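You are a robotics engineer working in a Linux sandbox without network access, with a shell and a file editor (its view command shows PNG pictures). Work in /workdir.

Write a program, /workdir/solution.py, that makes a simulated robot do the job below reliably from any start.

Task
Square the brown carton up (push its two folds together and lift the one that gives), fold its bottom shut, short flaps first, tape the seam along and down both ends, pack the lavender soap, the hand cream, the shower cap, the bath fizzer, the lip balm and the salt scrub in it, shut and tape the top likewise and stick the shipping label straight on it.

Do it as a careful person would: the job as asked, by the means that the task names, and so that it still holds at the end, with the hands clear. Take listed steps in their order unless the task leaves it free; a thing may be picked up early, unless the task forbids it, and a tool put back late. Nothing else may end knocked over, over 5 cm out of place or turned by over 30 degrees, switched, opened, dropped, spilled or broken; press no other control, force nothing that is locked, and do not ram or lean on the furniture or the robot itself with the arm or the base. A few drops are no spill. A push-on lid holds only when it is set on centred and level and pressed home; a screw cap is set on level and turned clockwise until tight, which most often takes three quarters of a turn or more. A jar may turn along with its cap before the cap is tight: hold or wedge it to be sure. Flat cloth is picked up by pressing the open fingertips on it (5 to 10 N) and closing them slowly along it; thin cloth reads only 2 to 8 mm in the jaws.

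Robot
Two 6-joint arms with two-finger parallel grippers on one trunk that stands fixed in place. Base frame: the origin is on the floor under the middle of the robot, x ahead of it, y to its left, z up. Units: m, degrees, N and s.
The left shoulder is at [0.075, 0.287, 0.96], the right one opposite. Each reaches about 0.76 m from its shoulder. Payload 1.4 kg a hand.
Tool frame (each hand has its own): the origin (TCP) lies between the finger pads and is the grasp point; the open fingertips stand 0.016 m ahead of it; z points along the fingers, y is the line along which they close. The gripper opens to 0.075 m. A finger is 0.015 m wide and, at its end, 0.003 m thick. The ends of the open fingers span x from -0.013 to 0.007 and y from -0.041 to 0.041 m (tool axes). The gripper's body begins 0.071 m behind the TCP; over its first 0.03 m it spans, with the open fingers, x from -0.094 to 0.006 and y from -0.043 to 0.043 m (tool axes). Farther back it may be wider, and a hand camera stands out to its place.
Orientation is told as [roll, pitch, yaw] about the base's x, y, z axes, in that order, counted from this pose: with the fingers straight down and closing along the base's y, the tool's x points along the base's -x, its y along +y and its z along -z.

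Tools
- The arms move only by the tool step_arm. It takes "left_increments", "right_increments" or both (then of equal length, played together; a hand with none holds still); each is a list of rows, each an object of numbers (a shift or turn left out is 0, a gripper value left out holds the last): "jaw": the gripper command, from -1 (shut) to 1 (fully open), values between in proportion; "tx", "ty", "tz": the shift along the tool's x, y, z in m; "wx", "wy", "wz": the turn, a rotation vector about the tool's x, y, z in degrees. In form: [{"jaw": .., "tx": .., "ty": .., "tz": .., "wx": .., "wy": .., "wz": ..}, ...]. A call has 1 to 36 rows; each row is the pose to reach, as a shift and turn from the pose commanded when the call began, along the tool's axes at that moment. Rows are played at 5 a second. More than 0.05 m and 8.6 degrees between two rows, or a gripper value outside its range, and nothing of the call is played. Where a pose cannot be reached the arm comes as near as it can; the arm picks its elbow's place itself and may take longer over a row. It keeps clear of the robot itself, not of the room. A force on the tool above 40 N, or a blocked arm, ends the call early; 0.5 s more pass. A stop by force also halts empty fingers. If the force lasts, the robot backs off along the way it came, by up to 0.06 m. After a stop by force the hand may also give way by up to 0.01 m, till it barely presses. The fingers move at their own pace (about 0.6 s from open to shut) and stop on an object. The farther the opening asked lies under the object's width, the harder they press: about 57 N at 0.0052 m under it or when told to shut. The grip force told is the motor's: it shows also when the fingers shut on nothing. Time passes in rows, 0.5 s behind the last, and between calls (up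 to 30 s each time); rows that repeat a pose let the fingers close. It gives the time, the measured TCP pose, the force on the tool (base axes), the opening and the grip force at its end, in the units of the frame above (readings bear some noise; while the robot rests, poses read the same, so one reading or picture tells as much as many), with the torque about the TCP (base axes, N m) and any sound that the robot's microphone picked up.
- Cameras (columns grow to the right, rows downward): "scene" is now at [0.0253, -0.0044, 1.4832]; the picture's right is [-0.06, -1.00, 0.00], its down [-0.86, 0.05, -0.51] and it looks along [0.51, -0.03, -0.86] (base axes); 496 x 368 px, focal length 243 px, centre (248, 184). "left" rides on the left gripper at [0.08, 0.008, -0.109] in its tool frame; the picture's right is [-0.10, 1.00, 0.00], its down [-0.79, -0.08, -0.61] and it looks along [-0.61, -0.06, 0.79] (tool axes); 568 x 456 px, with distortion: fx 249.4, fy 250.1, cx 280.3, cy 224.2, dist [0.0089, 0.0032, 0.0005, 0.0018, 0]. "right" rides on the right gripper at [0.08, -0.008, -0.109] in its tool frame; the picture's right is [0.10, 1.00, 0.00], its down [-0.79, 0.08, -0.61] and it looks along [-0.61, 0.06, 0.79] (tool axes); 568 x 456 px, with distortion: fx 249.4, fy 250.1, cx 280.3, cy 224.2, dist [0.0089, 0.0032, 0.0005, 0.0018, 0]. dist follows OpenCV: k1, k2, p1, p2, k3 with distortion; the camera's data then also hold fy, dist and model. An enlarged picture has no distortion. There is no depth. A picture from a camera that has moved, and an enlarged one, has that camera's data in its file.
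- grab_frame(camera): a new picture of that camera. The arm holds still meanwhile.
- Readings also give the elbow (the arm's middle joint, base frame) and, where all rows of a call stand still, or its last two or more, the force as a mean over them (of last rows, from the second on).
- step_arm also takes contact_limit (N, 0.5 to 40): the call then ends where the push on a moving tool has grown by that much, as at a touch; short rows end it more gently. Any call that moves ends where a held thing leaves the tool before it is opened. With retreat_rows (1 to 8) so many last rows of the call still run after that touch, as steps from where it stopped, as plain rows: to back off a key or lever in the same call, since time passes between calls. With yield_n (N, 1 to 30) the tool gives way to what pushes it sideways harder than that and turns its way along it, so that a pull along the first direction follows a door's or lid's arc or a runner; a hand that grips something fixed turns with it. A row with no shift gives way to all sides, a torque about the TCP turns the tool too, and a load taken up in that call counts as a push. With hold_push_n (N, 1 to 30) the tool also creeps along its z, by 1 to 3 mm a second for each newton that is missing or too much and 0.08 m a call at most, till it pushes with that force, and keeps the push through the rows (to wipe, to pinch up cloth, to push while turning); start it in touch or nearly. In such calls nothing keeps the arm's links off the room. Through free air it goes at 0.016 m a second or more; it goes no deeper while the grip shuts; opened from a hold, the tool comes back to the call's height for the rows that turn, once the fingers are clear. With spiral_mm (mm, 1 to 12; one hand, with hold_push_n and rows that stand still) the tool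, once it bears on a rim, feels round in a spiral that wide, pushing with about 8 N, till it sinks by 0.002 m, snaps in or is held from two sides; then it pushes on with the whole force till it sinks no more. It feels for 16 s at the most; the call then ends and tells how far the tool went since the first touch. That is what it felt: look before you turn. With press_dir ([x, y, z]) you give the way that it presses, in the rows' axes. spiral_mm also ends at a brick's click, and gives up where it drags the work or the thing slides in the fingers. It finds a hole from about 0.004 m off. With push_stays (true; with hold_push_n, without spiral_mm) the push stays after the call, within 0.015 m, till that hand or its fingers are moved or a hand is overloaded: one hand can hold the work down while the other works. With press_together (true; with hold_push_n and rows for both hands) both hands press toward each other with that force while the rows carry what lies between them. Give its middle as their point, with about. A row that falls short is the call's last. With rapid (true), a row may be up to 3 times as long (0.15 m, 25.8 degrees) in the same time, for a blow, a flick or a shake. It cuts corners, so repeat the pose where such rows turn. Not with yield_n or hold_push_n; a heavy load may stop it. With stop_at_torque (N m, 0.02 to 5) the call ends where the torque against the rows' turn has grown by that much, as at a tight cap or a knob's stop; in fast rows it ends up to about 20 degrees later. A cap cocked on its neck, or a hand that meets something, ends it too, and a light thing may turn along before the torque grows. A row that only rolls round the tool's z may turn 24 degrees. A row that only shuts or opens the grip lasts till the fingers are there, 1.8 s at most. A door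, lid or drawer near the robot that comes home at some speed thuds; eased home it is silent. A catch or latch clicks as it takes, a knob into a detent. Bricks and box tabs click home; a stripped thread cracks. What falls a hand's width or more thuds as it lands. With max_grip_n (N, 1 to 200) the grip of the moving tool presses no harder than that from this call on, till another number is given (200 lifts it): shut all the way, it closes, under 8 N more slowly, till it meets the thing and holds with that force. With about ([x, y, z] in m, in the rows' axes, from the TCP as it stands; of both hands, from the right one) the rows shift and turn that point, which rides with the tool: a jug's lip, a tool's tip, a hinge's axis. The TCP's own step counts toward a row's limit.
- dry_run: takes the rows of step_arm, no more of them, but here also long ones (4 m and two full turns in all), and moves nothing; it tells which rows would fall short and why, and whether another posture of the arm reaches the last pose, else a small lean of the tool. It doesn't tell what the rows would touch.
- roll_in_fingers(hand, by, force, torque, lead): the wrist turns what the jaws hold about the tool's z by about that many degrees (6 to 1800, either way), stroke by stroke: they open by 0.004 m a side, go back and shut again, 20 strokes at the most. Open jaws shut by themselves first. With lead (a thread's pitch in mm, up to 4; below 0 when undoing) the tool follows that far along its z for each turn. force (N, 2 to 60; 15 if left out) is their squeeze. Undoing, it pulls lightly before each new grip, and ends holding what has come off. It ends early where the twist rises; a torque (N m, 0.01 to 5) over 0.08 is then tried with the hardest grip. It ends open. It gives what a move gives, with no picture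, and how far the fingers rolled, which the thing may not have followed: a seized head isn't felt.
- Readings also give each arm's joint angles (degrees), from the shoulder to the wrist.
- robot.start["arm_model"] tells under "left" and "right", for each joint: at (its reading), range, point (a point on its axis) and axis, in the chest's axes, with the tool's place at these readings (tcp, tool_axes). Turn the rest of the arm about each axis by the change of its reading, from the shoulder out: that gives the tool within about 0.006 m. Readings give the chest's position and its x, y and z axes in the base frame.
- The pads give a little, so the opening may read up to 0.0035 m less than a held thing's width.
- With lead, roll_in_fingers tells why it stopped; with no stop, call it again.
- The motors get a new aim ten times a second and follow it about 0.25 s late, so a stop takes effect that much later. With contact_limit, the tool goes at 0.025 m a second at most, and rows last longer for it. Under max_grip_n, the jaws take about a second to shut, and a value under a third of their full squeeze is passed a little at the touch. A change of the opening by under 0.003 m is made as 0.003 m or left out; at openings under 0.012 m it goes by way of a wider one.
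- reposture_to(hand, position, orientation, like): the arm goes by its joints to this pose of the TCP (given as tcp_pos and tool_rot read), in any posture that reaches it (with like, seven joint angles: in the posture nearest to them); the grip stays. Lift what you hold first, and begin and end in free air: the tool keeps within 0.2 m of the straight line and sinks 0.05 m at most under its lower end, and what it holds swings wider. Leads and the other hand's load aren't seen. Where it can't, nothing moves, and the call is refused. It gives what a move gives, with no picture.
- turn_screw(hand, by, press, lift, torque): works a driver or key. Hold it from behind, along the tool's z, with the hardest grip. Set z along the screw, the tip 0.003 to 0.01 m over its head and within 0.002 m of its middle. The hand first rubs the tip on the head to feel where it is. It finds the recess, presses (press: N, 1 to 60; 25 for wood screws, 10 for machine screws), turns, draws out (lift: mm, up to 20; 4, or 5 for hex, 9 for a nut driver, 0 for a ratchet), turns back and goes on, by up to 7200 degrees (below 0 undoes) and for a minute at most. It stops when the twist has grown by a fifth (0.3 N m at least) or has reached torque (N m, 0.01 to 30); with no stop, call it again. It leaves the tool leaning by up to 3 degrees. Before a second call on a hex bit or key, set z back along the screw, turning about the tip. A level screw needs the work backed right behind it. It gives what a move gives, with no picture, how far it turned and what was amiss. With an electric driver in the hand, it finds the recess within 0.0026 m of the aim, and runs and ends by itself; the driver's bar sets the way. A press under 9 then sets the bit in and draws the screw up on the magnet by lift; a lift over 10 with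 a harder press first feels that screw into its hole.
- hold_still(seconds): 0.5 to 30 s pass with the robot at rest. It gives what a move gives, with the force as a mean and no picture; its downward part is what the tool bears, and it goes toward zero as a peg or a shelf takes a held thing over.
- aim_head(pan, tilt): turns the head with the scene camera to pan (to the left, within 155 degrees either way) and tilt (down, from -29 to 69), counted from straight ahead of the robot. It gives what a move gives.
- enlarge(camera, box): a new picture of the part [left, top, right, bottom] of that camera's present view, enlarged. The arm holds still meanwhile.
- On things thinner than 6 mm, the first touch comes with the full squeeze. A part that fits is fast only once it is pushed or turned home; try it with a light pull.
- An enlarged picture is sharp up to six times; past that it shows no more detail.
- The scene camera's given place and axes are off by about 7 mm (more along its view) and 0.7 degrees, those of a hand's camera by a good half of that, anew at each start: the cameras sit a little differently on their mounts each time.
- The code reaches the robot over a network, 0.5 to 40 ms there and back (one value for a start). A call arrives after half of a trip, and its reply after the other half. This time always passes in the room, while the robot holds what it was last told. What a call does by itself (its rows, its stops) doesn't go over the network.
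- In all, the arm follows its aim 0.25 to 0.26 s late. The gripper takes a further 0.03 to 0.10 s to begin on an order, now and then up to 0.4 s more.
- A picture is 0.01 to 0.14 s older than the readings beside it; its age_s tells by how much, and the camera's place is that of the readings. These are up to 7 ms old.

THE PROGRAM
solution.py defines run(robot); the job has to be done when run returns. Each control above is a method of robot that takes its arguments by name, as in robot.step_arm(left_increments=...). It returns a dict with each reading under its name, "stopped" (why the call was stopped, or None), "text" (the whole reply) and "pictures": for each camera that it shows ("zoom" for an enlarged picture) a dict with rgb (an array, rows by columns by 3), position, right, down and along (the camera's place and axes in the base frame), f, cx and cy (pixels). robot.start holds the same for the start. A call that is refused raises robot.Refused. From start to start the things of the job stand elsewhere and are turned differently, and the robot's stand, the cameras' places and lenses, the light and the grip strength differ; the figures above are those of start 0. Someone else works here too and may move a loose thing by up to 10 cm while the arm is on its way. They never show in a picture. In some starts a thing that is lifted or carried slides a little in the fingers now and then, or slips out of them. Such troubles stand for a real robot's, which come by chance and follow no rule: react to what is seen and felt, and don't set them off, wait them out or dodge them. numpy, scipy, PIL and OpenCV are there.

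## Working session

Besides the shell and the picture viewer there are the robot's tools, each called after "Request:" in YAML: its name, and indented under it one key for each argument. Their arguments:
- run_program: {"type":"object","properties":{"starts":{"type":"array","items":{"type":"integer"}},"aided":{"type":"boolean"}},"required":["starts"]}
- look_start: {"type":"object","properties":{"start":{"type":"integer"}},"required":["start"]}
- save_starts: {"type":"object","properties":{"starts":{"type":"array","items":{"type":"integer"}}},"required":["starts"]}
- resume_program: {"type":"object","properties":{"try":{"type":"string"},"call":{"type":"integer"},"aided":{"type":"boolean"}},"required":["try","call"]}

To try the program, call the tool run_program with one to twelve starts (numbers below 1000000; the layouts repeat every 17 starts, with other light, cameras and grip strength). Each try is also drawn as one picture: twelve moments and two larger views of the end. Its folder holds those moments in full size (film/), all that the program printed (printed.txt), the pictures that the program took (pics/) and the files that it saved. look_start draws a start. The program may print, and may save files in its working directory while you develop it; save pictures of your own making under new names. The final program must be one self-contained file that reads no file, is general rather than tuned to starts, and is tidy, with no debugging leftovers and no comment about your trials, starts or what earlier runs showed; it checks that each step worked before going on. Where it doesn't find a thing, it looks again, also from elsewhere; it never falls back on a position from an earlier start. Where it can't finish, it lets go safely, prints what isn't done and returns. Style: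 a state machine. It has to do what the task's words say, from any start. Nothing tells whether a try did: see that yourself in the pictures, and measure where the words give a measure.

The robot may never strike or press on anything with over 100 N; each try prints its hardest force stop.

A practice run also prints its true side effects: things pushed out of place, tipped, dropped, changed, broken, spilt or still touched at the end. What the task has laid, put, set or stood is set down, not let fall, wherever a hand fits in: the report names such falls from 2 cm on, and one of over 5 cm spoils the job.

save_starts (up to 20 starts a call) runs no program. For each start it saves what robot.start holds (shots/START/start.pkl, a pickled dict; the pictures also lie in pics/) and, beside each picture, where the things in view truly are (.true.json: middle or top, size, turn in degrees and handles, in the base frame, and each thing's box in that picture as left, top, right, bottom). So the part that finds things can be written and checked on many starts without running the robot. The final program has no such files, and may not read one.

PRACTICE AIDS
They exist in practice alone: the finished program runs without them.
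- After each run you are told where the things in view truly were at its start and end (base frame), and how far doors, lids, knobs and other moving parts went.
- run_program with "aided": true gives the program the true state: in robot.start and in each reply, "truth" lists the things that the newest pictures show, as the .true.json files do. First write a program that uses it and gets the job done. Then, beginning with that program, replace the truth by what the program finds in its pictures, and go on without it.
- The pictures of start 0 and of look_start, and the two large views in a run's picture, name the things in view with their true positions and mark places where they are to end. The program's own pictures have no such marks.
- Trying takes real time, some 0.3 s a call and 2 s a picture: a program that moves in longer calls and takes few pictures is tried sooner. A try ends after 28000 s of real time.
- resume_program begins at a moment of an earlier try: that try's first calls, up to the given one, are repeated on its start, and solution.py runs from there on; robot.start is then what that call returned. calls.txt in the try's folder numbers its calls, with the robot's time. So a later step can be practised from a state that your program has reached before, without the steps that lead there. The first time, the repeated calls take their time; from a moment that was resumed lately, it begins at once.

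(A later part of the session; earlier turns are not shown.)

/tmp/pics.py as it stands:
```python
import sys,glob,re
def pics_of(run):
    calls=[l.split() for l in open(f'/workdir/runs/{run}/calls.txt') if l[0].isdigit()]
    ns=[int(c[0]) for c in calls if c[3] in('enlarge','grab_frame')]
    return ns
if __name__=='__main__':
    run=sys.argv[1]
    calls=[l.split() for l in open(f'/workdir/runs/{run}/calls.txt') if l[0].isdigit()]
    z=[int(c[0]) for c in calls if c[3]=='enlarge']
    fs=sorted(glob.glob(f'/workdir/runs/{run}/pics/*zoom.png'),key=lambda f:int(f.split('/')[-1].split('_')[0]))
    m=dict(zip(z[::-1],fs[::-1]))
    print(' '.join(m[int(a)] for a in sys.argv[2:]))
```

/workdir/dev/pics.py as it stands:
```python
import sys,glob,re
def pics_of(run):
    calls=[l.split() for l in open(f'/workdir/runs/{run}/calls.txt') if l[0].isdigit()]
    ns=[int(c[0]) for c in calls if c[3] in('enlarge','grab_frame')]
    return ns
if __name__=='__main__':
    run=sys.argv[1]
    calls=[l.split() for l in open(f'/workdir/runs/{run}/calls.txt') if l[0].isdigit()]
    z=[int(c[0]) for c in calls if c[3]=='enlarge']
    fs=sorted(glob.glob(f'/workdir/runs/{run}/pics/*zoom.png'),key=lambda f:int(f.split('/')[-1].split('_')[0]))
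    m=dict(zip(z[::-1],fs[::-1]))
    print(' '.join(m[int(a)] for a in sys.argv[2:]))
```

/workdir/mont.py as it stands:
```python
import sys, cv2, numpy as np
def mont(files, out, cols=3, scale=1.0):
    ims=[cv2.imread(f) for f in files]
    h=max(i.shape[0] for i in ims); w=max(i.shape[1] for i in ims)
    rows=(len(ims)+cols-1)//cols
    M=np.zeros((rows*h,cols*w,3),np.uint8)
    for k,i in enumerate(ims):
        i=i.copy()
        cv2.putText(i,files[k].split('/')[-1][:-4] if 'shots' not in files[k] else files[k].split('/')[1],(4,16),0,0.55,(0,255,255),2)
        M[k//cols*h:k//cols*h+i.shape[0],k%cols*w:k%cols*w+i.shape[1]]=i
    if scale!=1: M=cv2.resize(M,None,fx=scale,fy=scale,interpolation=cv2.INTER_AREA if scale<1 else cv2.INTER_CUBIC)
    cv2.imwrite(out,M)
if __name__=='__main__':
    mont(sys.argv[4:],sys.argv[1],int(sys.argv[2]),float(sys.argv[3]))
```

```bash
cd /workdir; sed -n '/^def best_shift/,/^def overbend/p' src/i_square.py; sed -n 39,92p runs/075_start11/log.txt | sed 's/np.float64//g' | cut -c1-150; for s in 5 10 11; do sed -n '/== label/,/== tidy/p' runs/075_start$s/log.txt | cut -c1-110 | grep -v "snap"; done
```

```text
def best_shift(g):
    """The shift that suits the flat carton where it lies, and the cost."""
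    rows = np.array([[*g.carton.x[:3], shift] for shift in np.linspace(0, 0.15, 11)])
    costs = squaring_cost(g, rows)
    return rows[costs.argmin(), 3], costs.min()


def squaring_place(g):
    here = np.r_[g.carton.x[:3], 0.05]
    return cheapest(lambda rows: squaring_cost(g, rows) + (((rows - here) / (0.25, 0.25, 70, 9)) ** 2).sum(1), here, (0.04, 0.04, 12, 0.04))


def slide_flat(g, goal):
    """Both hands press on the flat carton and slide it."""
    way, paths = [blend(g.carton.frame, goal, s) for s in np.linspace(0, 1, 5)], {}
    keys = [(y, about_z, lean) for y in (0, 0.05) for about_z in (-20, 0, 20, 40, 60) for lean in (10, 20, 30, 40)]
    for h, spot in zip(HANDS, (V(0, 0.08, 0.008), V(0, -0.15, 0.012))):
        options = [[F @ tip(spot - y * Y, spin(2, SIDE[h] * about_z) @ leaning(-SIDE[h] * lean, 8)) for F in way] for y, about_z, lean in keys]
        options = [[shifted(P[0], 0.035 * Z)] + P for P in options]
        above, *paths[h] = options[choose(g, h, options, cost=V(*[y + abs(about_z) / 400 + abs(25 - lean) / 150 for y, about_z, lean in keys]))]
        g.travel(h, above, width=0)
    g.confirm(g.carton, slack=0.015)
    g.follow({h: [shifted(P[0], up * Z) for up in (0.015, 0.005)] for h, P in paths.items()}, v=0.05)
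    g.push = dict.fromkeys(HANDS, -9 * Z)
    g.follow({h: [P[0]] * 2 for h, P in paths.items()}, v=0.03)
    g.show('pressed', F=way[0])  # dev
    g.drag = {h: 3 * unit(P[-1][:3, 3] - P[0][:3, 3] + 1e-6) for h, P in paths.items()}
    g.carton.expect(frame=goal)
    g.follow({h: P[1:] for h, P in paths.items()}, v=0.06, w=15, most=4)
    g.show('slid', F=goal)  # dev
    g.relax(*HANDS)
    g.move({h: shifted(g.aim[h], 0.04 * Z) for h in HANDS}, v=0.06)


def push_folds(g, shift):
    """The hands push the two folds together while the right one lifts its fold, till the walls are past square."""
    C, paths, out = g.carton.frame, {}, {}
    keys = [(lean, pitch) for lean in (0, 12, 25, 35) for pitch in (0, 5, 10)]
    for h in HANDS:
        options = [[C @ shifted(on_fold(h, angle, *key), -share * shift * Y) for angle, _, share in SQUARING] for key in keys]
        paths[h], out[h] = options[choose(g, h, options, cost=V(*[lean / 150 + pitch / 80 for lean, pitch in keys]))], SIDE[h] * C[:3, 1]
        g.travel(h, shifted(paths[h][0], 0.018 * out[h] + 0.04 * Z), width=0)
    moved = g.confirm(g.carton)
    paths = {h: [moved @ T for T in P] for h, P in paths.items()}
    g.follow({h: [shifted(P[0], 0.018 * out[h] + up * Z) for up in (0.02, 0.008)] for h, P in paths.items()}, v=0.06)
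    for h in HANDS:
        g.touch(h, -0.021 * Z, 4.5, 0.0035)
        table = tip_of(g.tcp(h))[2] - TABLE
        g.show('table', [h], F=C)  # dev
        if abs(table) > 0.009:
            raise Trouble('the table is not felt beside the fold')
        paths[h] = [shifted(T, table * Z) for T in paths[h]]
    g.move({h: shifted(P[0], 0.016 * out[h] + 0.006 * Z) for h, P in paths.items()}, v=0.05)
    g.follow({h: [shifted(P[0], off * out[h]) for off in (0.015, 0.011, 0.007)] for h, P in paths.items()}, v=0.05, most=4)
    g.move({h: shifted(P[0], -0.002 * out[h]) for h, P in paths.items()}, v=0.03, rest=1)
    g.show('in', F=C)  # dev
    for k, (angle, force, _) in enumerate(SQUARING):
        g.push = {'left': -force * (out['left'] + 0.25 * Z), 'right': -force * out['right'] - angle / 30 * Z}
        g.move({h: P[k] for h, P in paths.items()}, v=0.06, rest=int(angle < 20))
        g.show(angle, F=C)  # dev
        if angle in (2, 15, 55, 100): g.snap(at(C, [0, -0.03, 0.06]), 2)  # dev
        stuck = angle == 40 and np.linalg.norm(tip_of(g.tcp('left')) - tip_of(g.tcp('right'))) > 0.366
        if stuck:
            g.move({'right': paths['right'][0]}, v=0.06)
            break
    else:
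        g.carton.expect(frame=C @ pose(-shift * Y), angle=43)
    g.push = {h: np.zeros(3) for h in HANDS}
    if not stuck:
        g.move({'right': [shifted(T, shift * out['right']) for T in paths['right'][8:4:-1]]}, v=0.08)
    g.move({h: shifted(g.aim[h], 0.02 * out[h] + 0.01 * Z) for h in HANDS}, v=0.06)
    g.move({h: shifted(g.aim[h], 0.02 * out[h] + 0.04 * Z) for h in HANDS}, v=0.1)


def overbend(g):
== square call 81 t 105 cpu 26
   choose push_folds left 0 room 44 clear 16 apart 60
   choose push_folds right 3 room 18 clear 25 apart 60
      [84] see carton: 395 92 7 1 1 -8 -1 1 r0.55 n397 | true 395 92 7 2 0 nan nan nan
[89] table l [  0 127   2] e[ 0 -1  3] 1d F[ 2 -3 -6] w0
[94] table r [   1 -281    1] e[ 0 -1  7] 0d F[  1   1 -14] w0
[99] in l [  0 109   2] e[ 0  1 -1] 1d F[ 1 -2 -1] w0 | r [   1 -261    5] e[0 0 0] 0d F[ 0  1 -1] w0
[100] 2 l [  1 115  -2] e[ 1  5 -6] 3d F[  0 -20  -4] w0 | r [   1 -266    5] e[ 0 -3 -1] 2d F[ 3 20  0] w0
      [101] snap 396 93 7 2 0 nan nan nan
[102] 5 l [  1 115  -2] e[ 1  5 -6] 3d F[  0 -21  -4] w0 | r [   2 -266   10] e[ 1 -3 -3] 2d F[-1 20  1] w0
[103] 9 l [  1 114  -2] e[ 1  4 -5] 2d F[  2 -18  -3] w0 | r [   3 -264   21] e[ 1 -2 -3] 1d F[-1 19  0] w0
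[104] 15 l [  1 113   0] e[ 1  3 -4] 2d F[  1 -16  -4] w0 | r [   2 -261   36] e[ 1 -2 -3] 1d F[ 0 15  0] w0
      [105] snap 396 93 7 2 0 nan nan nan
[106] 25 l [  2 112   0] e[ 1  2 -3] 1d F[  0 -10  -2] w0 | r [   0 -258   58] e[-1 -7 -4] 2d F[-1 11  0] w0
[107] 40 l [  2 112   1] e[ 2  2 -3] 1d F[ 0 -8 -2] w0 | r [  -2 -252   88] e[ -3 -20  -4] 5d F[ 2 13 -2] w0
      [111] see carton: 396 93 7 -0 0 -9 -2 -1 r0.56 n394 | true 396 93 7 2 0 nan nan nan
TROUBLE square the carton has not opened
[111]  l [376 240 790] e[-1 -1 -4] 0d F[0 1 2] w0 | r [ 432 -207  792] e[ 0  2 -3] 1d F[-3  0  1] w0
      [114] see tape gun: 580 361 0 r0.88 n271 
      [115] see label feeder: 587 222 -9 r0.89 n204 | true 589 221 -9
      [116] see carton: 396 97 7 1 1 -9 -2 -0 r0.60 n391 | true 396 93 7 90 nan nan nan nan
      [117] see tray: 387 -343 -4 r0.77 n165 
      [118] see leaflet: 751 -10 8 r0.75 n236 
      [119] see lavender soap: 336 -424 -0 r0.94 n114 | true 336 -424 -1
      [120] see hand cream: 357 -340 -7 r0.90 n124 | true 356 -340 -7
      [121] see salt scrub: 441 -426 0 r0.82 n67 | true 441 -428 -4
      [122] see shower cap: 343 -254 -0 r0.87 n97 | true 342 -254 -1
      [123] see bath fizzer: 457 -261 -7 r0.91 n88 | true 457 -262 -7
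      [124] see lip balm: 459 -346 0 r0.75 n57 | true 459 -347 -4
== square call 124 t 141 cpu 31
   choose push_folds left 0 room 44 clear 16 apart 60
   choose push_folds right 3 room 17 clear 25 apart 60
      [127] see carton: 396 93 7 0 1 -10 -2 -0 r0.55 n397 | true 396 93 7 2 0 0 nan nan
      [128] see carton: 396 93 7 0 0 -10 -2 -1 r0.58 n768 | true 396 93 7 2 0 0 nan nan
[134] table l [ -1 122   3] e[-1 -2  7] 1d F[  1  -4 -11] w0
[138] table r [   2 -286    2] e[1 0 3] 0d F[ 1  0 -8] w0
[143] in l [  0 105   3] e[ 0  1 -2] 0d F[ 1  1 -1] w0 | r [   3 -266    6] e[ 2 -1  0] 0d F[ 3  0 -1] w0
[144] 2 l [  1 111  -2] e[ 1  5 -6] 3d F[  2 -20  -5] w0 | r [   2 -269    6] e[ 1 -2  0] 1d F[-3 20  0] w0
      [145] snap 397 94 6 2 0 nan nan nan
[146] 5 l [  1 111  -2] e[ 1  5 -6] 3d F[  1 -20  -4] w0 | r [   3 -269   13] e[ 2 -2 -1] 1d F[-2 20  1] w0
[147] 9 l [  1 110  -1] e[ 1  5 -6] 2d F[  3 -17  -3] w0 | r [   3 -266   23] e[ 2  0 -1] 1d F[ 0 18  0] w0
[148] 15 l [  1 109  -1] e[ 1  3 -5] 2d F[ -1 -14  -2] w0 | r [   3 -262   37] e[ 2  1 -2] 1d F[-2 13  0] w0
      [149] snap 398 94 6 14 0 nan -0 nan
[150] 25 l [  2 109   1] e[ 2  3 -4] 1d F[ -2 -11  -3] w0 | r [   2 -254   60] e[ 1  2 -2] 0d F[ 1 11  0] w0
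[151] 40 l [  1 108   1] e[ 1  2 -3] 1d F[ 1 -8 -1] w0 | r [   2 -237   91] e[ 1 -1 -2] 0d F[0 7 0] w0
[152] 55 l [  1 108   2] e[ 1  2 -3] 1d F[-3 -6 -1] w0 | r [   2 -216  115] e[ 1 -7 -2] 2d F[-1  6 -2] w0
      [153] snap 397 94 6 49 0 nan -0 nan
[154] 70 l [  1 108   2] e[ 1  1 -5] 1d F[-2 -4  0] w0 | r [   2 -172  136] e[2 2 0] 1d F[ 4  3 -1] w0
[155] 85 l [  0 112  11] e[ 0  1 -6] 1d F[ 0 -1  3] w0 | r [   4 -133  144] e[3 3 0] 1d F[3 4 1] w0
[156] 88 l [  1 112  13] e[ 1  1 -5] 1d F[ 0 -2  1] w0 | r [   2 -125  144] e[ 1  3 -1] 1d F[4 3 0] w0
[157] 92 l [  1 113  15] e[ 1  1 -4] 1d F[ 2 -1  0] w0 | r [   2 -114  143] e[ 1  3 -1] 1d F[ 5  4 -1] w0
[158] 100 l [  1 114  15] e[ 1  2 -4] 2d F[1 0 0] w0 | r [  2 -94 141] e[ 1  3 -2] 1d F[4 3 0] w0
      [159] snap 396 99 6 102 0 nan -0 nan
      [163] see carton: 396 99 7 38 0 -11 -4 2 r0.65 n401 (200) (69) | true 395 97 6 38 0 nan -0 nan
== label call 902 t 1192 cpu 129
   choose peel_label left 0 room 42 clear 36 apart 60
      [904] see label feeder: 633 307 12 r0.76 n161 | true 637 308 12
[910] label l [-33  -1  89] e[ 8 -1 15] 3d F[ 3  1 -6] w0
      [914] see carton: 425 9 36 90 90 90 90 90 r0.53 n265 | true 423 9 36 90 90 90 nan nan
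      [915] see carton: 425 9 37 90 90 90 90 90 r0.54 n530 | true 423 9 36 90 90 90 nan nan
[923] laid l [-40   1  16] e[3 1 7] 2d F[ 1  1 -4] w0
   call 926 | left hand out of reach, approached as far as the arm can: row 10 (row 10: joint 4 at its end (1 
   choose rub_label left 1 room 30 clear 60 apart 60
[935] rubbed l [-47   2   6] e[3 2 6] 1d F[-3  3 -7] w16
   choose rub_label left 1 room 30 clear 60 apart 60
[943] rubbed l [-49   4   5] e[1 4 5] 1d F[-2 -2 -6] w50
== tidy call 944 t 1243 cpu 131
== label call 789 t 1062 cpu 123
   choose peel_label left 0 room 30 clear 18 apart 60
      [791] see label feeder: 598 252 -4 r0.60 n158 | true 603 250 -4
      [792] see label feeder: 599 248 -4 r0.49 n302 | true 603 250 -4
[796] label l [-33   1  86] e[ 8  1 12] 3d F[ 3  0 -7] w0
      [800] see carton: 407 18 35 90 90 90 90 90 r0.48 n271 | true 407 18 35 90 90 90 nan 90
      [801] see carton: 410 18 35 90 90 90 90 90 r0.49 n542 | true 407 18 35 90 90 90 nan 90
[809] laid l [-39   0  15] e[3 0 6] 2d F[ 1  1 -4] w0
   choose rub_label left 0 room 35 clear 60 apart 60
[820] rubbed l [-45  -3   4] e[ 5 -3  4] 1d F[-5  2 -8] w17
   choose rub_label left 0 room 35 clear 60 apart 60
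[828] rubbed l [-46   3   3] e[4 3 3] 1d F[-4  1 -6] w50
== tidy call 829 t 1114 cpu 126
== label call 806 t 1068 cpu 126
   choose peel_label left 0 room 27 clear 3 apart 60
      [808] see label feeder: 586 221 -9 r0.80 n158 | true 589 221 -9
[814] label l [-33   1  87] e[ 8  1 13] 3d F[ 1  0 -3] w0
      [818] see carton: 411 14 33 90 90 90 90 90 r0.51 n271 | true 410 12 33 89 90 90 nan 90
      [819] see carton: 412 14 33 90 90 90 90 90 r0.50 n542 | true 410 12 33 89 90 90 nan 90
[831] laid l [-40   2  14] e[3 2 5] 2d F[-2 -3 -1] w0
   choose rub_label left 0 room 33 clear 60 apart 60
[842] rubbed l [-51  -1   3] e[-1 -1  3] 1d F[-3  1 -6] w16
   choose rub_label left 0 room 33 clear 60 apart 60
[850] rubbed l [-48  -1   3] e[ 2 -1  3] 1d F[-4  3 -5] w50
== tidy call 851 t 1122 cpu 129
```

```bash
cd /workdir; python3 mont.py pics/m.png 3 1 $(python3 dev/pics.py 075_start11 $(sed -n '/== label/,/== tidy/p' runs/075_start11/log.txt | grep "\] snap" | sed 's/.*\[\([0-9]*\)\].*/\1/')) $(ls runs/075_start11/pics/*left.png | tail -2 | head -1)
```

```text
(no output)
```

View /workdir/pics/m.png

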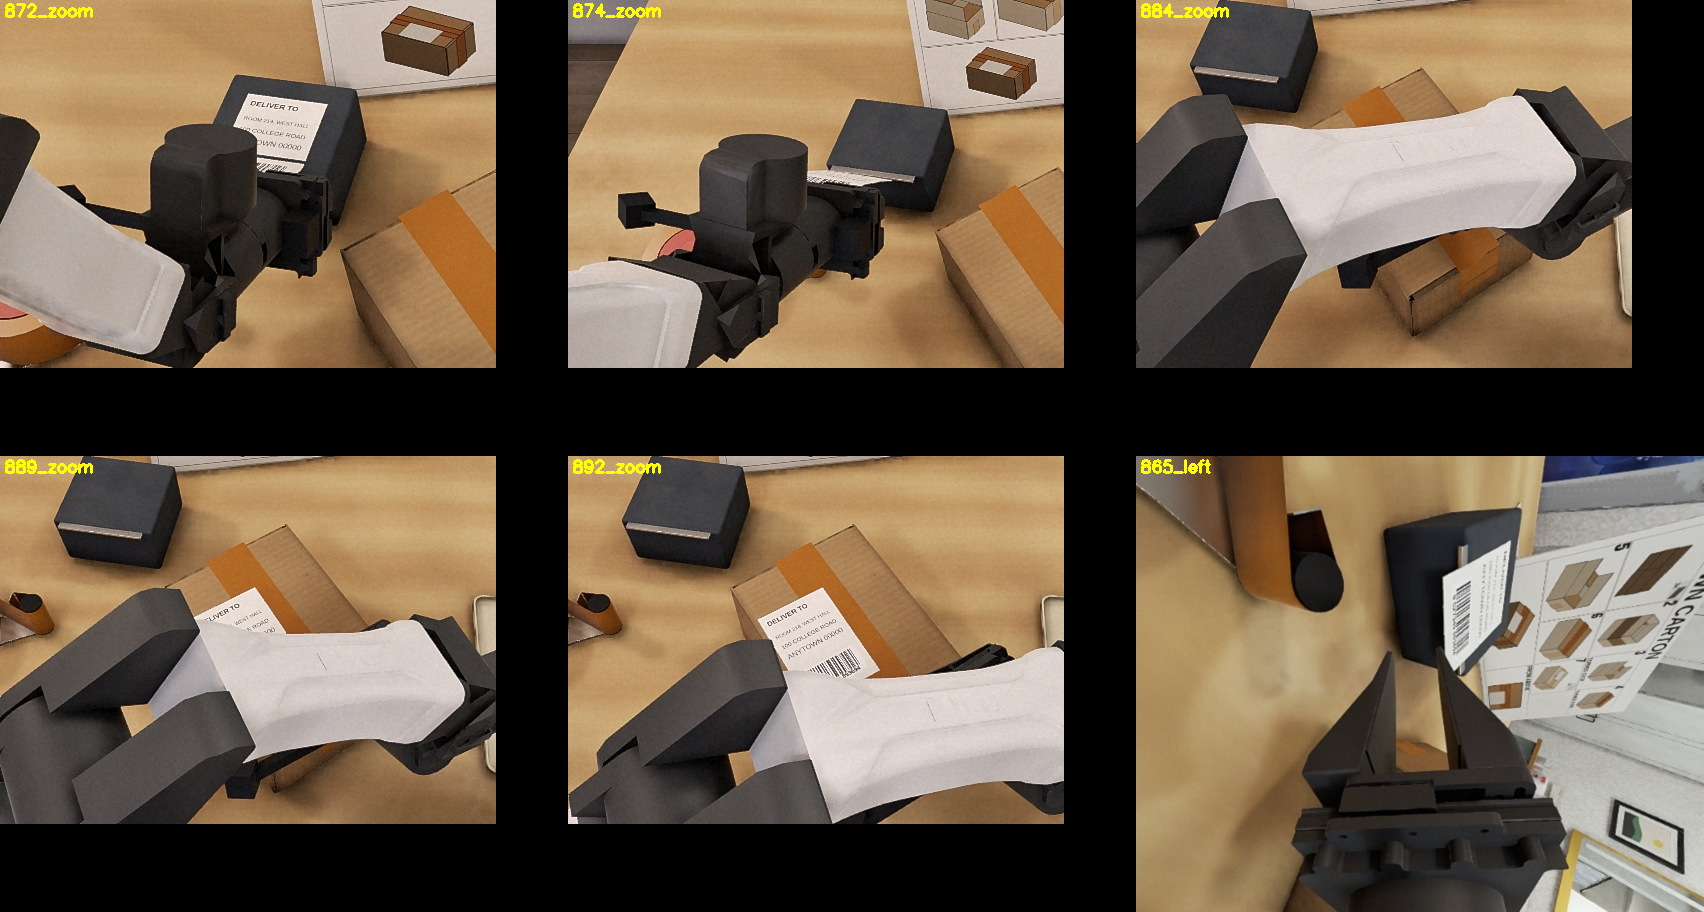

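```bash
cd /workdir; sed -n '1,/^def best_shift/p' src/i_square.py; sed -n '/^def overbend/,/^def stand_up/p' src/i_square.py;  cat src/j_flaps.py
```

```text
# ---------------------------------------------------- squaring the carton up

# The angle between the walls, the push on the folds, and how much of the sideways shift has been made.
SQUARING = ((2, 26, 0), (5, 26, 0), (9, 23, 0), (15, 17, 0), (25, 12, 0), (40, 8.5, 0), (55, 6, 0), (70, 5, 0), (85, 4.5, 0),
            (88, 4.5, 0.33), (92, 4.5, 0.67), (100, 3.5, 1))
FORK = 0.045


def corner(angle):
    """The fold that gives, in the frame of the lying carton."""
    return V(0, -HALF[0] - 2 * HALF[1] * cos(angle), CARD + 2 * HALF[1] * sin(angle))


def outline(angle):
    """Points round the ends and the middle of the lying carton."""
    ring = np.array([HALF[0] * Y, -HALF[0] * Y, corner(angle), corner(angle) + 2 * HALF[0] * Y])
    ring = np.concatenate([np.linspace(a, b, 7, endpoint=False) for a, b in zip(ring, np.roll(ring, 1, 0))])
    return np.concatenate([ring + X * x for x in (-WALL / 2 - FLAP, 0, WALL / 2 + FLAP)])


def on_fold(h, angle, lean=0, pitch=0):
    """A shut tool on its fold: the left one low at the fold that stays, the right one just under the one that rises."""
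    if h == 'left':
        up = np.interp(angle, (55, 70, 85, 92), (0, 0.002, 0.012, 0.015))
        return tip([0, HALF[0] + 0.4 * up, 0.0015 + up], leaning(np.interp(angle, (70, 100), (-35, -44)), pitch))
    under = spin(0, -12) @ V(0, np.interp(angle, (0, 60), (0.002, 0.006)), np.interp(angle, (10, 50), (0.005, 0.012)))
    return tip(corner(angle) - under, leaning(5 + lean * np.interp(angle, (40, 90), (0, 1)), pitch))


def fork(angle, pitch=0):
    """The right tool astride the raised fold, with a finger on the top wall and one on the side wall."""
    steep = max(angle, 68)
    along = FORK * cos(22) - CARD / sin(steep) + (FORK * sin(22) - CARD) * cos(steep) / sin(steep)
    return tip(corner(angle) + V(0, along, CARD), leaning(22, pitch), FORK / 2)


def flap_edge(shape, x, flap):
    """A frame in the middle of a flap's free edge, with x into the flap and z out of its outer face."""
    return shape.frames(x[None])[0, 4 + flap] @ pose(FLAP * Z, np.column_stack([-Z, Y, X]))


def on_flap(h, spot, side, flip, depth=0.022, slope=0):
    """A tool round a flap's edge, in the edge's frame: at a spot along it, turned inward by side, and sloping down."""
    return pose([0, -SIDE[h] * spot, 0.008 * slope / 42], spin(1, slope)) @ tip(depth * X, spin(2, -SIDE[h] * side) @ axes(X, x=flip * Y))


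def squaring_cost(g, rows):
    """For rows of x, y, heading of the flat carton and of its later shift to the right: how much room the squaring lacks."""
    F, shut = flat(*rows.T[:3]), hand_balls(0)
    later = F @ flat(0, -np.maximum(rows[:, 3], 0), 0, 0)
    pushes = [('left', [shifted(on_fold('left', 2, 0, pitch), 0.018 * Y) for pitch in (0, 10)], shut),
              ('right', [shifted(on_fold('right', 2), -0.018 * Y)], shut), ('right', [on_fold('right', 70, 25, 10)], shut)]
    grips = [('right', [fork(135, 10)], hand_balls(FORK)),
             ('right', [pose(corner(78) + V(-WALL / 2 - FLAP, HALF[0], 0)) @ on_flap('right', -0.02, side, -1, -0.02, 48) for side in (10, 30)], hand_balls(0.056))]
    rising = np.concatenate([outline(angle) for angle in (2, 45, 90)])
    return (crowding(g, g.carton, F, rising, pushes, 0.025) + crowding(g, g.carton, later, np.r_[outline(110), outline(135)], grips, 0.025)
            + (rows[:, 3] / 0.25) ** 2)


def best_shift(g):
def overbend(g):
    """The right hand bends the half open carton as far as it goes, so that it springs back to nearly square."""
    C, start = g.carton.frame, g.carton.angle
    left, angles = C[:3, 1], (start, *np.linspace(start + 8, 104, 5), 112, 120, 128, 135)
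    options = [[C @ fork(angle, pitch) for angle in (*angles, 90, 80, 72)] for pitch in (0, 6, 12, 20)]
    path = options[choose(g, 'right', options, width=FORK, cost=V(0, 0.05, 0.1, 0.4))]
    options = [[C @ tip([0, HALF[0] + y, z], leaning(-42, pitch)) for y, z in ((0.025, 0.03), (0.015, 0.008), (0.005, 0.008), (0.03, 0.03), (0.06, 0.09), (0.12, 0.14))]
               for pitch in (-10, 0, 10)]
    stop = options[choose(g, 'left', options, cost=V(0.1, 0, 0.1))]
    g.travel('left', stop[0], width=0)
    g.travel('right', shifted(path[0], 0.03 * Z - 0.015 * left), width=FORK)
    g.follow({'left': stop[1], 'right': shifted(path[0], 0.004 * Z - 0.012 * left)}, v=0.06)
    g.move({'left': stop[2], 'right': path[0]}, v=0.05)
    for angle, T in zip(angles[1:], path[1:]):
        g.push['right'] = 3.5 * (angle < 105) * left - np.interp(angle, (70, 100), (1, 7)) * Z
        g.move({'right': T}, v=0.07, rest=int(angle in (104, 135)))
        if angle in (104, 135): g.show(angle, F=C); g.snap(at(C, [0, -0.03, 0.06]), 2)  # dev
        if angle == 104:
            g.move({'left': stop[3:]}, v=0.12)
    g.carton.expect(angle=77)
    g.push['right'] = -2 * Z
    g.move({'right': path[8:4:-1]}, v=0.06)
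    g.push['right'] = np.zeros(3)
    g.move({'right': [shifted(T, 0.004 * k * Z) for k, T in enumerate(path[-3:])] + [shifted(path[-1], 0.05 * Z - 0.06 * left)]}, v=0.07)


def stand_up(g, h, way, S):
# ------------------------------------------------------- folding the flaps

def off_flap(g, h, T):
    """The pose over a flap from which the open fingers can go round it to T."""
    ends = [shifted(about(T, tip_of(T), T[:3, 1], deg), Z * 0.04) for deg in range(-30, 31, 5)]
    return ends[choose(g, h, [[blend(T, E, 0.5), E] for E in ends], width=0.035, other=g.body(OTHER[h]), cost=np.abs(np.linspace(-0.3, 0.3, 13)))]


def pinch(g, h, which, slide, keep_clear):
    """Takes hold of a standing long flap, in a way that still suits after a slide of the carton."""
    F = flap_frame(g.carton.squared(which), g.carton.rim, which, 0)
    keys = [(x, slope, flip) for x in np.arange(-0.085, 0.04, 0.015) for slope in range(-50, 51, 5) for flip in (90, -90)]
    holds = np.array([F @ tip([CARD / 2, x, FLAP - 0.025], spin(0, slope) @ spin(2, flip) @ DOWN) for x, slope, flip in keys])
    cost = 2 * lack(ik(h, holds)[1], 12) + V(*[(x / 0.25) ** 2 + (slope / 120) ** 2 for x, slope, _ in keys])
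    best = choose(g, h, (slide @ holds)[:, None], width=0.01, other=keep_clear, cost=cost)
    log('   pinch', keys[best])  # dev
    above = off_flap(g, h, holds[best])
    g.travel(h, above, width=0.035)
    moved = g.confirm(g.carton, slack=0.012)
    g.follow({h: [moved @ above, moved @ holds[best]]}, v=0.05)
    g.grip(h, 0)
    g.show('pinch', [h])  # dev
    if not 0.0015 < g.width(h) < 0.007:
        raise Trouble('the flap is not between the fingers')
    g.relax(h)
    g.push[h] = -3 * Z


def release(g, h):
    """Lets go of a pinched flap and draws the fingers off it."""
    g.relax(h)
    g.grip(h, 0.035)
    g.move({h: off_flap(g, h, g.aim[h])}, v=0.08)


SHORT = {-22: 0, -12: 0, -3: 1, 5: 4, 13: 5, 22: 5, 32: 5, 45: 4, 60: 3, 75: 3, 90: 3, 105: 3, 119: 3, 131: 3}   # a short flap's angles and forces


def short_path(g, h, which, S, other=None):
    """Tool poses and openings with which the fingertips bend a short flap well past square, and poses for the way back.

    While nothing else keeps the carton square, the tips start apart: they turn the skewed end wall square
    before the flap's corners can catch on the long flaps."""
    carton, steps = g.carton, V(*SHORT)
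    rim, opposite = carton.rim, min(carton.flaps[(which + 2) % 4], 62)
    steps[0] -= max(0, 90 - carton.angle)
    widths = 0.032 * (steps < 50) * (carton.way == STANDING and opposite < 45)
    frames = [flap_frame(S, rim, which, a) for a in steps]
    points = [at(F, [0.005, np.interp(a, (65, 110), (-0.038, 0)), np.interp(a, (75, 105), (0.057, 0.054))]) for a, F in zip(steps, frames)]
    holder = [] if other else [block(S @ flat(0, 0, 90 * which, 0), (-0.11, -0.3, rim + 0.1), (0.02, -0.03, rim + 0.35))]
    scenes = [carton_blocks(S, rim, np.roll((max(a, -10) + (20 if a < 50 else 5), 0, opposite, 0), which)) + holder for a in steps]

    def off_face(k, R):
        y = R[:, :, 1] @ frames[max(k, 2)][:3, :3]
        return (widths[k] > 0) * ((y[:, 0] / 0.2) ** 2 + (np.maximum(np.abs(y[:, 2]) - 0.35, 0) / 0.1) ** 2)

    path = trace(g, h, points, scenes, other, widths, off_face)
    for k in np.flatnonzero(widths):
        y, n = path[k][:3, 1], frames[max(k, 2)][:3, 0]
        path[k] = about(path[k], points[k], np.cross(n, y), np.degrees(np.arcsin(y @ n)))
    return path, widths, [shifted(T, (points[-1] - p) * (1, 1, 0)) for T, p in zip(path[11:5:-1], points[11:5:-1])]


def crease_short(g, which, goal):
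    """One hand holds a long flap, and by it slides the carton to the goal; the other bends a short flap so far that it stays half shut."""
    carton, (h, holder, wall) = g.carton, ('left', 'right', RIGHT) if which == FAR else ('right', 'left', LEFT)
    slide = goal @ inv(carton.squared(wall))
    pinch(g, holder, wall, slide, swept(h, short_path(g, h, which, goal)[0][1::2], hand_balls(0.02)))
    if np.any(gap(goal, carton.squared(wall)) > (0.015, 5)):
        g.push[holder] = np.zeros(3)
        g.follow({holder: [blend(pose(), slide, s) @ g.aim[holder] for s in (0.25, 0.5, 0.75, 1, 1)]}, v=0.05, w=20, most=5)
        g.relax(holder)
        g.push[holder] = -3 * Z
        carton.expect(frame=slide @ carton.frame)
        g.look(carton)
    S = carton.squared(wall)
    path, widths, back = short_path(g, h, which, S, g.body(holder))
    check(h, path[:8], width=widths[0], other=g.body(holder))  # dev
    g.travel(h, path[0], width=widths[0])
    g.settle(h)
    carton.expect(frame=S, angle=90 if carton.way == UPRIGHT else 88, flaps={which: 67})
    for k, (deg, force) in list(enumerate(SHORT.items()))[1:]:
        if widths[k] < widths[k - 1]:
            g.grip(h, 0)
        g.drag[h] = -force * flap_frame(S, carton.rim, which, deg)[:3, 0]
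        g.follow({h: path[k]}, hold=[holder], most=6)
        if deg in (13, 45, 60, 75, 105, 131): g.show(deg, F=S)  # dev
        if deg in (32, 131): g.snap(at(S, Z * carton.rim))  # dev
        if np.linalg.norm(g.error(h)) > 0.022:
            g.relax(*HANDS)
            g.move({h: path[k - 1::-1]}, v=0.08)
            raise Trouble('the flap is caught')
    g.relax(*HANDS)
    g.move({h: back}, v=0.1)
    g.stand_back(h)
    release(g, holder)


def bar(S, rim, up=0.0, lean=8, y=0.022):
    """The left tool with the slanting edge of its shut fingers lying along the seam."""
    R = S[:3, :3] @ spin(0, -lean) @ axes([cos(50), 0, -sin(50)], x=Z)
    return tip(at(S, [0.058, y, rim + up]), R)


NOTCH = V(-0.03, 0, -0.016)   # on the slanting edge of the shut fingers
SWING = {8: 18, 16: 18, 24: 15, 33: 11, 42: 8, 52: 6, 64: 5, 75: 5, 86: 5}   # a long flap's angles, and the force at each


def edge_path(S, rim, which, x, start, azimuth, lean):
    """Tool poses that come down on a long flap's edge with the fingers' slanting edge and swing it shut."""
    R, path = spin(2, azimuth) @ spin(0, lean) @ axes([-cos(48), 0, -sin(48)], x=Z), []
    for a in (start, *SWING):
        edge = at(flap_frame(S, rim, which, a), [CARD / 2, x if which == RIGHT else -x, FLAP + 0.001])
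        path.append(pose(edge, flap_frame(S, rim, which, max(-10, a - 80))[:3, :3] @ R) @ pose(-NOTCH))
    return [shifted(path[0], 0.035 * Z), shifted(path[0], 0.008 * Z)] + path


def plan_edge(g, h, which, places, other, angles):
    S, rim, start = g.carton.frame, g.carton.rim, np.clip(g.carton.flaps[which], -10, 5)
    keys = [(x, az, lean) for x in places for az in range(-60, 61, 5) for lean in range(-30, 31, 10)]
    options = [edge_path(S, rim, which, x, start, az, lean) for x, az, lean in keys]
    cost = V(*[(az / 150) ** 2 + (lean / 80) ** 2 for _, az, lean in keys])
    return options[choose(g, h, [P[:9] for P in options], [carton_blocks(S, rim, angles)], other=other, cost=cost)]


def crease_long(g, h, path, midway=lambda: None):
    """Bends a long flap flat and lets it come back. The force is steep, so that the light carton neither slides nor tips."""
    g.follow({h: path[1]}, v=0.06)
    g.settle(h)
    for T, (deg, force) in zip(path[2:], [(0, 12), *SWING.items()]):
        g.push[h] = -force * Z
        g.move({h: T}, v=0.05)
        if deg == 52:
            midway()
        if deg in (24, 52, 86): g.show(deg, F=g.carton.frame)  # dev
        if deg in (52, 86): g.snap(tip_of(T))  # dev
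    g.push[h] = np.zeros(3)
    g.move({h: path[-2:5:-1] + [shifted(path[6], Z * up) for up in (0.01, 0.04)]}, v=0.06)


def face_arc(S, rim, which, x, start, reach=0.054):
    """The way of a fingertip that presses a creased long flap flat."""
    along = x if which == RIGHT else -x
    return np.array([at(flap_frame(S, rim, which, a), [0.006, along, reach]) for a in np.linspace(start - 16, 90, 7)])


def crease_first_long(g):
    """The left fingers hold both short flaps down till the right long flap is over them."""
    S, rim = g.carton.frame, g.carton.rim
    path = plan_edge(g, 'right', RIGHT, (0.05, 0.065, 0.08), swept('left', [bar(S, rim, up) for up in (-0.008, 0.01)], hand_balls(0)), [None] * 4)
    g.travel('right', path[0], width=0)
    g.travel('left', bar(S, rim, 0.05, 10, 0.015), width=0)
    g.follow({'left': [bar(S, rim, 0.03, 8, 0.018), bar(S, rim, 0.01), bar(S, rim, -0.008)]}, v=0.05)
    g.show('bar', F=S); g.snap(at(S, Z * rim))  # dev
    g.carton.expect(flaps={FAR: 80, NEAR: 80, RIGHT: 32})

    def leave():
        options = [[shifted(bar(S, rim, up, 8 + lean * up / 0.12, 0.022 + y * (up / 0.12) ** 2), -back * up * S[:3, 0]) for up in (0.01, 0.04, 0.08, 0.12)]
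                   for lean in (10, 20, 30, 40) for y in (0.02, 0.04, 0.06) for back in (0, 0.25, 0.5)]
        g.move({'left': options[choose(g, 'left', options, [carton_blocks(S, rim, (None, 0, None, 52))], other=g.body('right'))]}, v=0.08)
        g.stand_back('left')

    crease_long(g, 'right', path, leave)


def crease_second_long(g):
    path = plan_edge(g, 'left', LEFT, (-0.04, 0, 0.04), g.body('right'), [None, None, None, g.carton.flaps[RIGHT]])
    g.travel('left', path[0], width=0)
    g.carton.expect(flaps={LEFT: 42})
    crease_long(g, 'left', path)


def shut_long(g, keep_clear):
    """Presses both long flaps flat and leaves the right hand on them, with a finger on each."""
    S, rim, start = g.carton.frame, g.carton.rim, np.clip(g.carton.flaps, 25, 60)
    turns = [S[:3, :3] @ spin(2, across) @ spin(1, lean) @ DOWN for across in range(30, 51, 5) for lean in range(-60, -29, 5)]
    widths, arc = [0.042 / abs(R[:, 1] @ S[:3, 1]) for R in turns], face_arc(S, rim, RIGHT, 0.08, start[RIGHT]) + 0.004 * Z
    options = [[tip(p + R[:, 1] * np.sign(R[:, 1] @ S[:3, 1]) * (width + 0.003) / 2, R) for p in arc] for R, width in zip(turns, widths)]
    best = choose(g, 'right', options, [[block(S, (-0.115, -0.08, 0), (0.115, 0.08, rim))]], 0.06, keep_clear,
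                  V(*[R[2, 2] / 3 for R in turns]))
    scenes = [carton_blocks(S, rim, (None, a + 8, None, start[RIGHT])) for a in np.linspace(start[LEFT], 90, 7)]
    paths = {'right': options[best]}
    paths['left'] = trace(g, 'left', face_arc(S, rim, LEFT, -0.05, start[LEFT]), scenes, swept('right', options[best][-1:], hand_balls(widths[best])))
    for h, which, width, force in (('left', LEFT, 0, 9), ('right', RIGHT, widths[best], 15)):
        g.travel(h, paths[h][0], width=width)
        g.settle(h)
        g.move({h: paths[h][1:]}, v=0.05)
        g.push[h] = -force * Z
        g.follow({h: paths[h][-1:] * 2})
        g.carton.x[4 + which] = 90
        g.show('shut', F=S); g.snap(at(S, Z * rim))  # dev
    g.relax('left')
    g.carton.x[4:8] = 90
    g.back_off('left')
    g.follow({'right': paths['right'][-1:] * 2})
```

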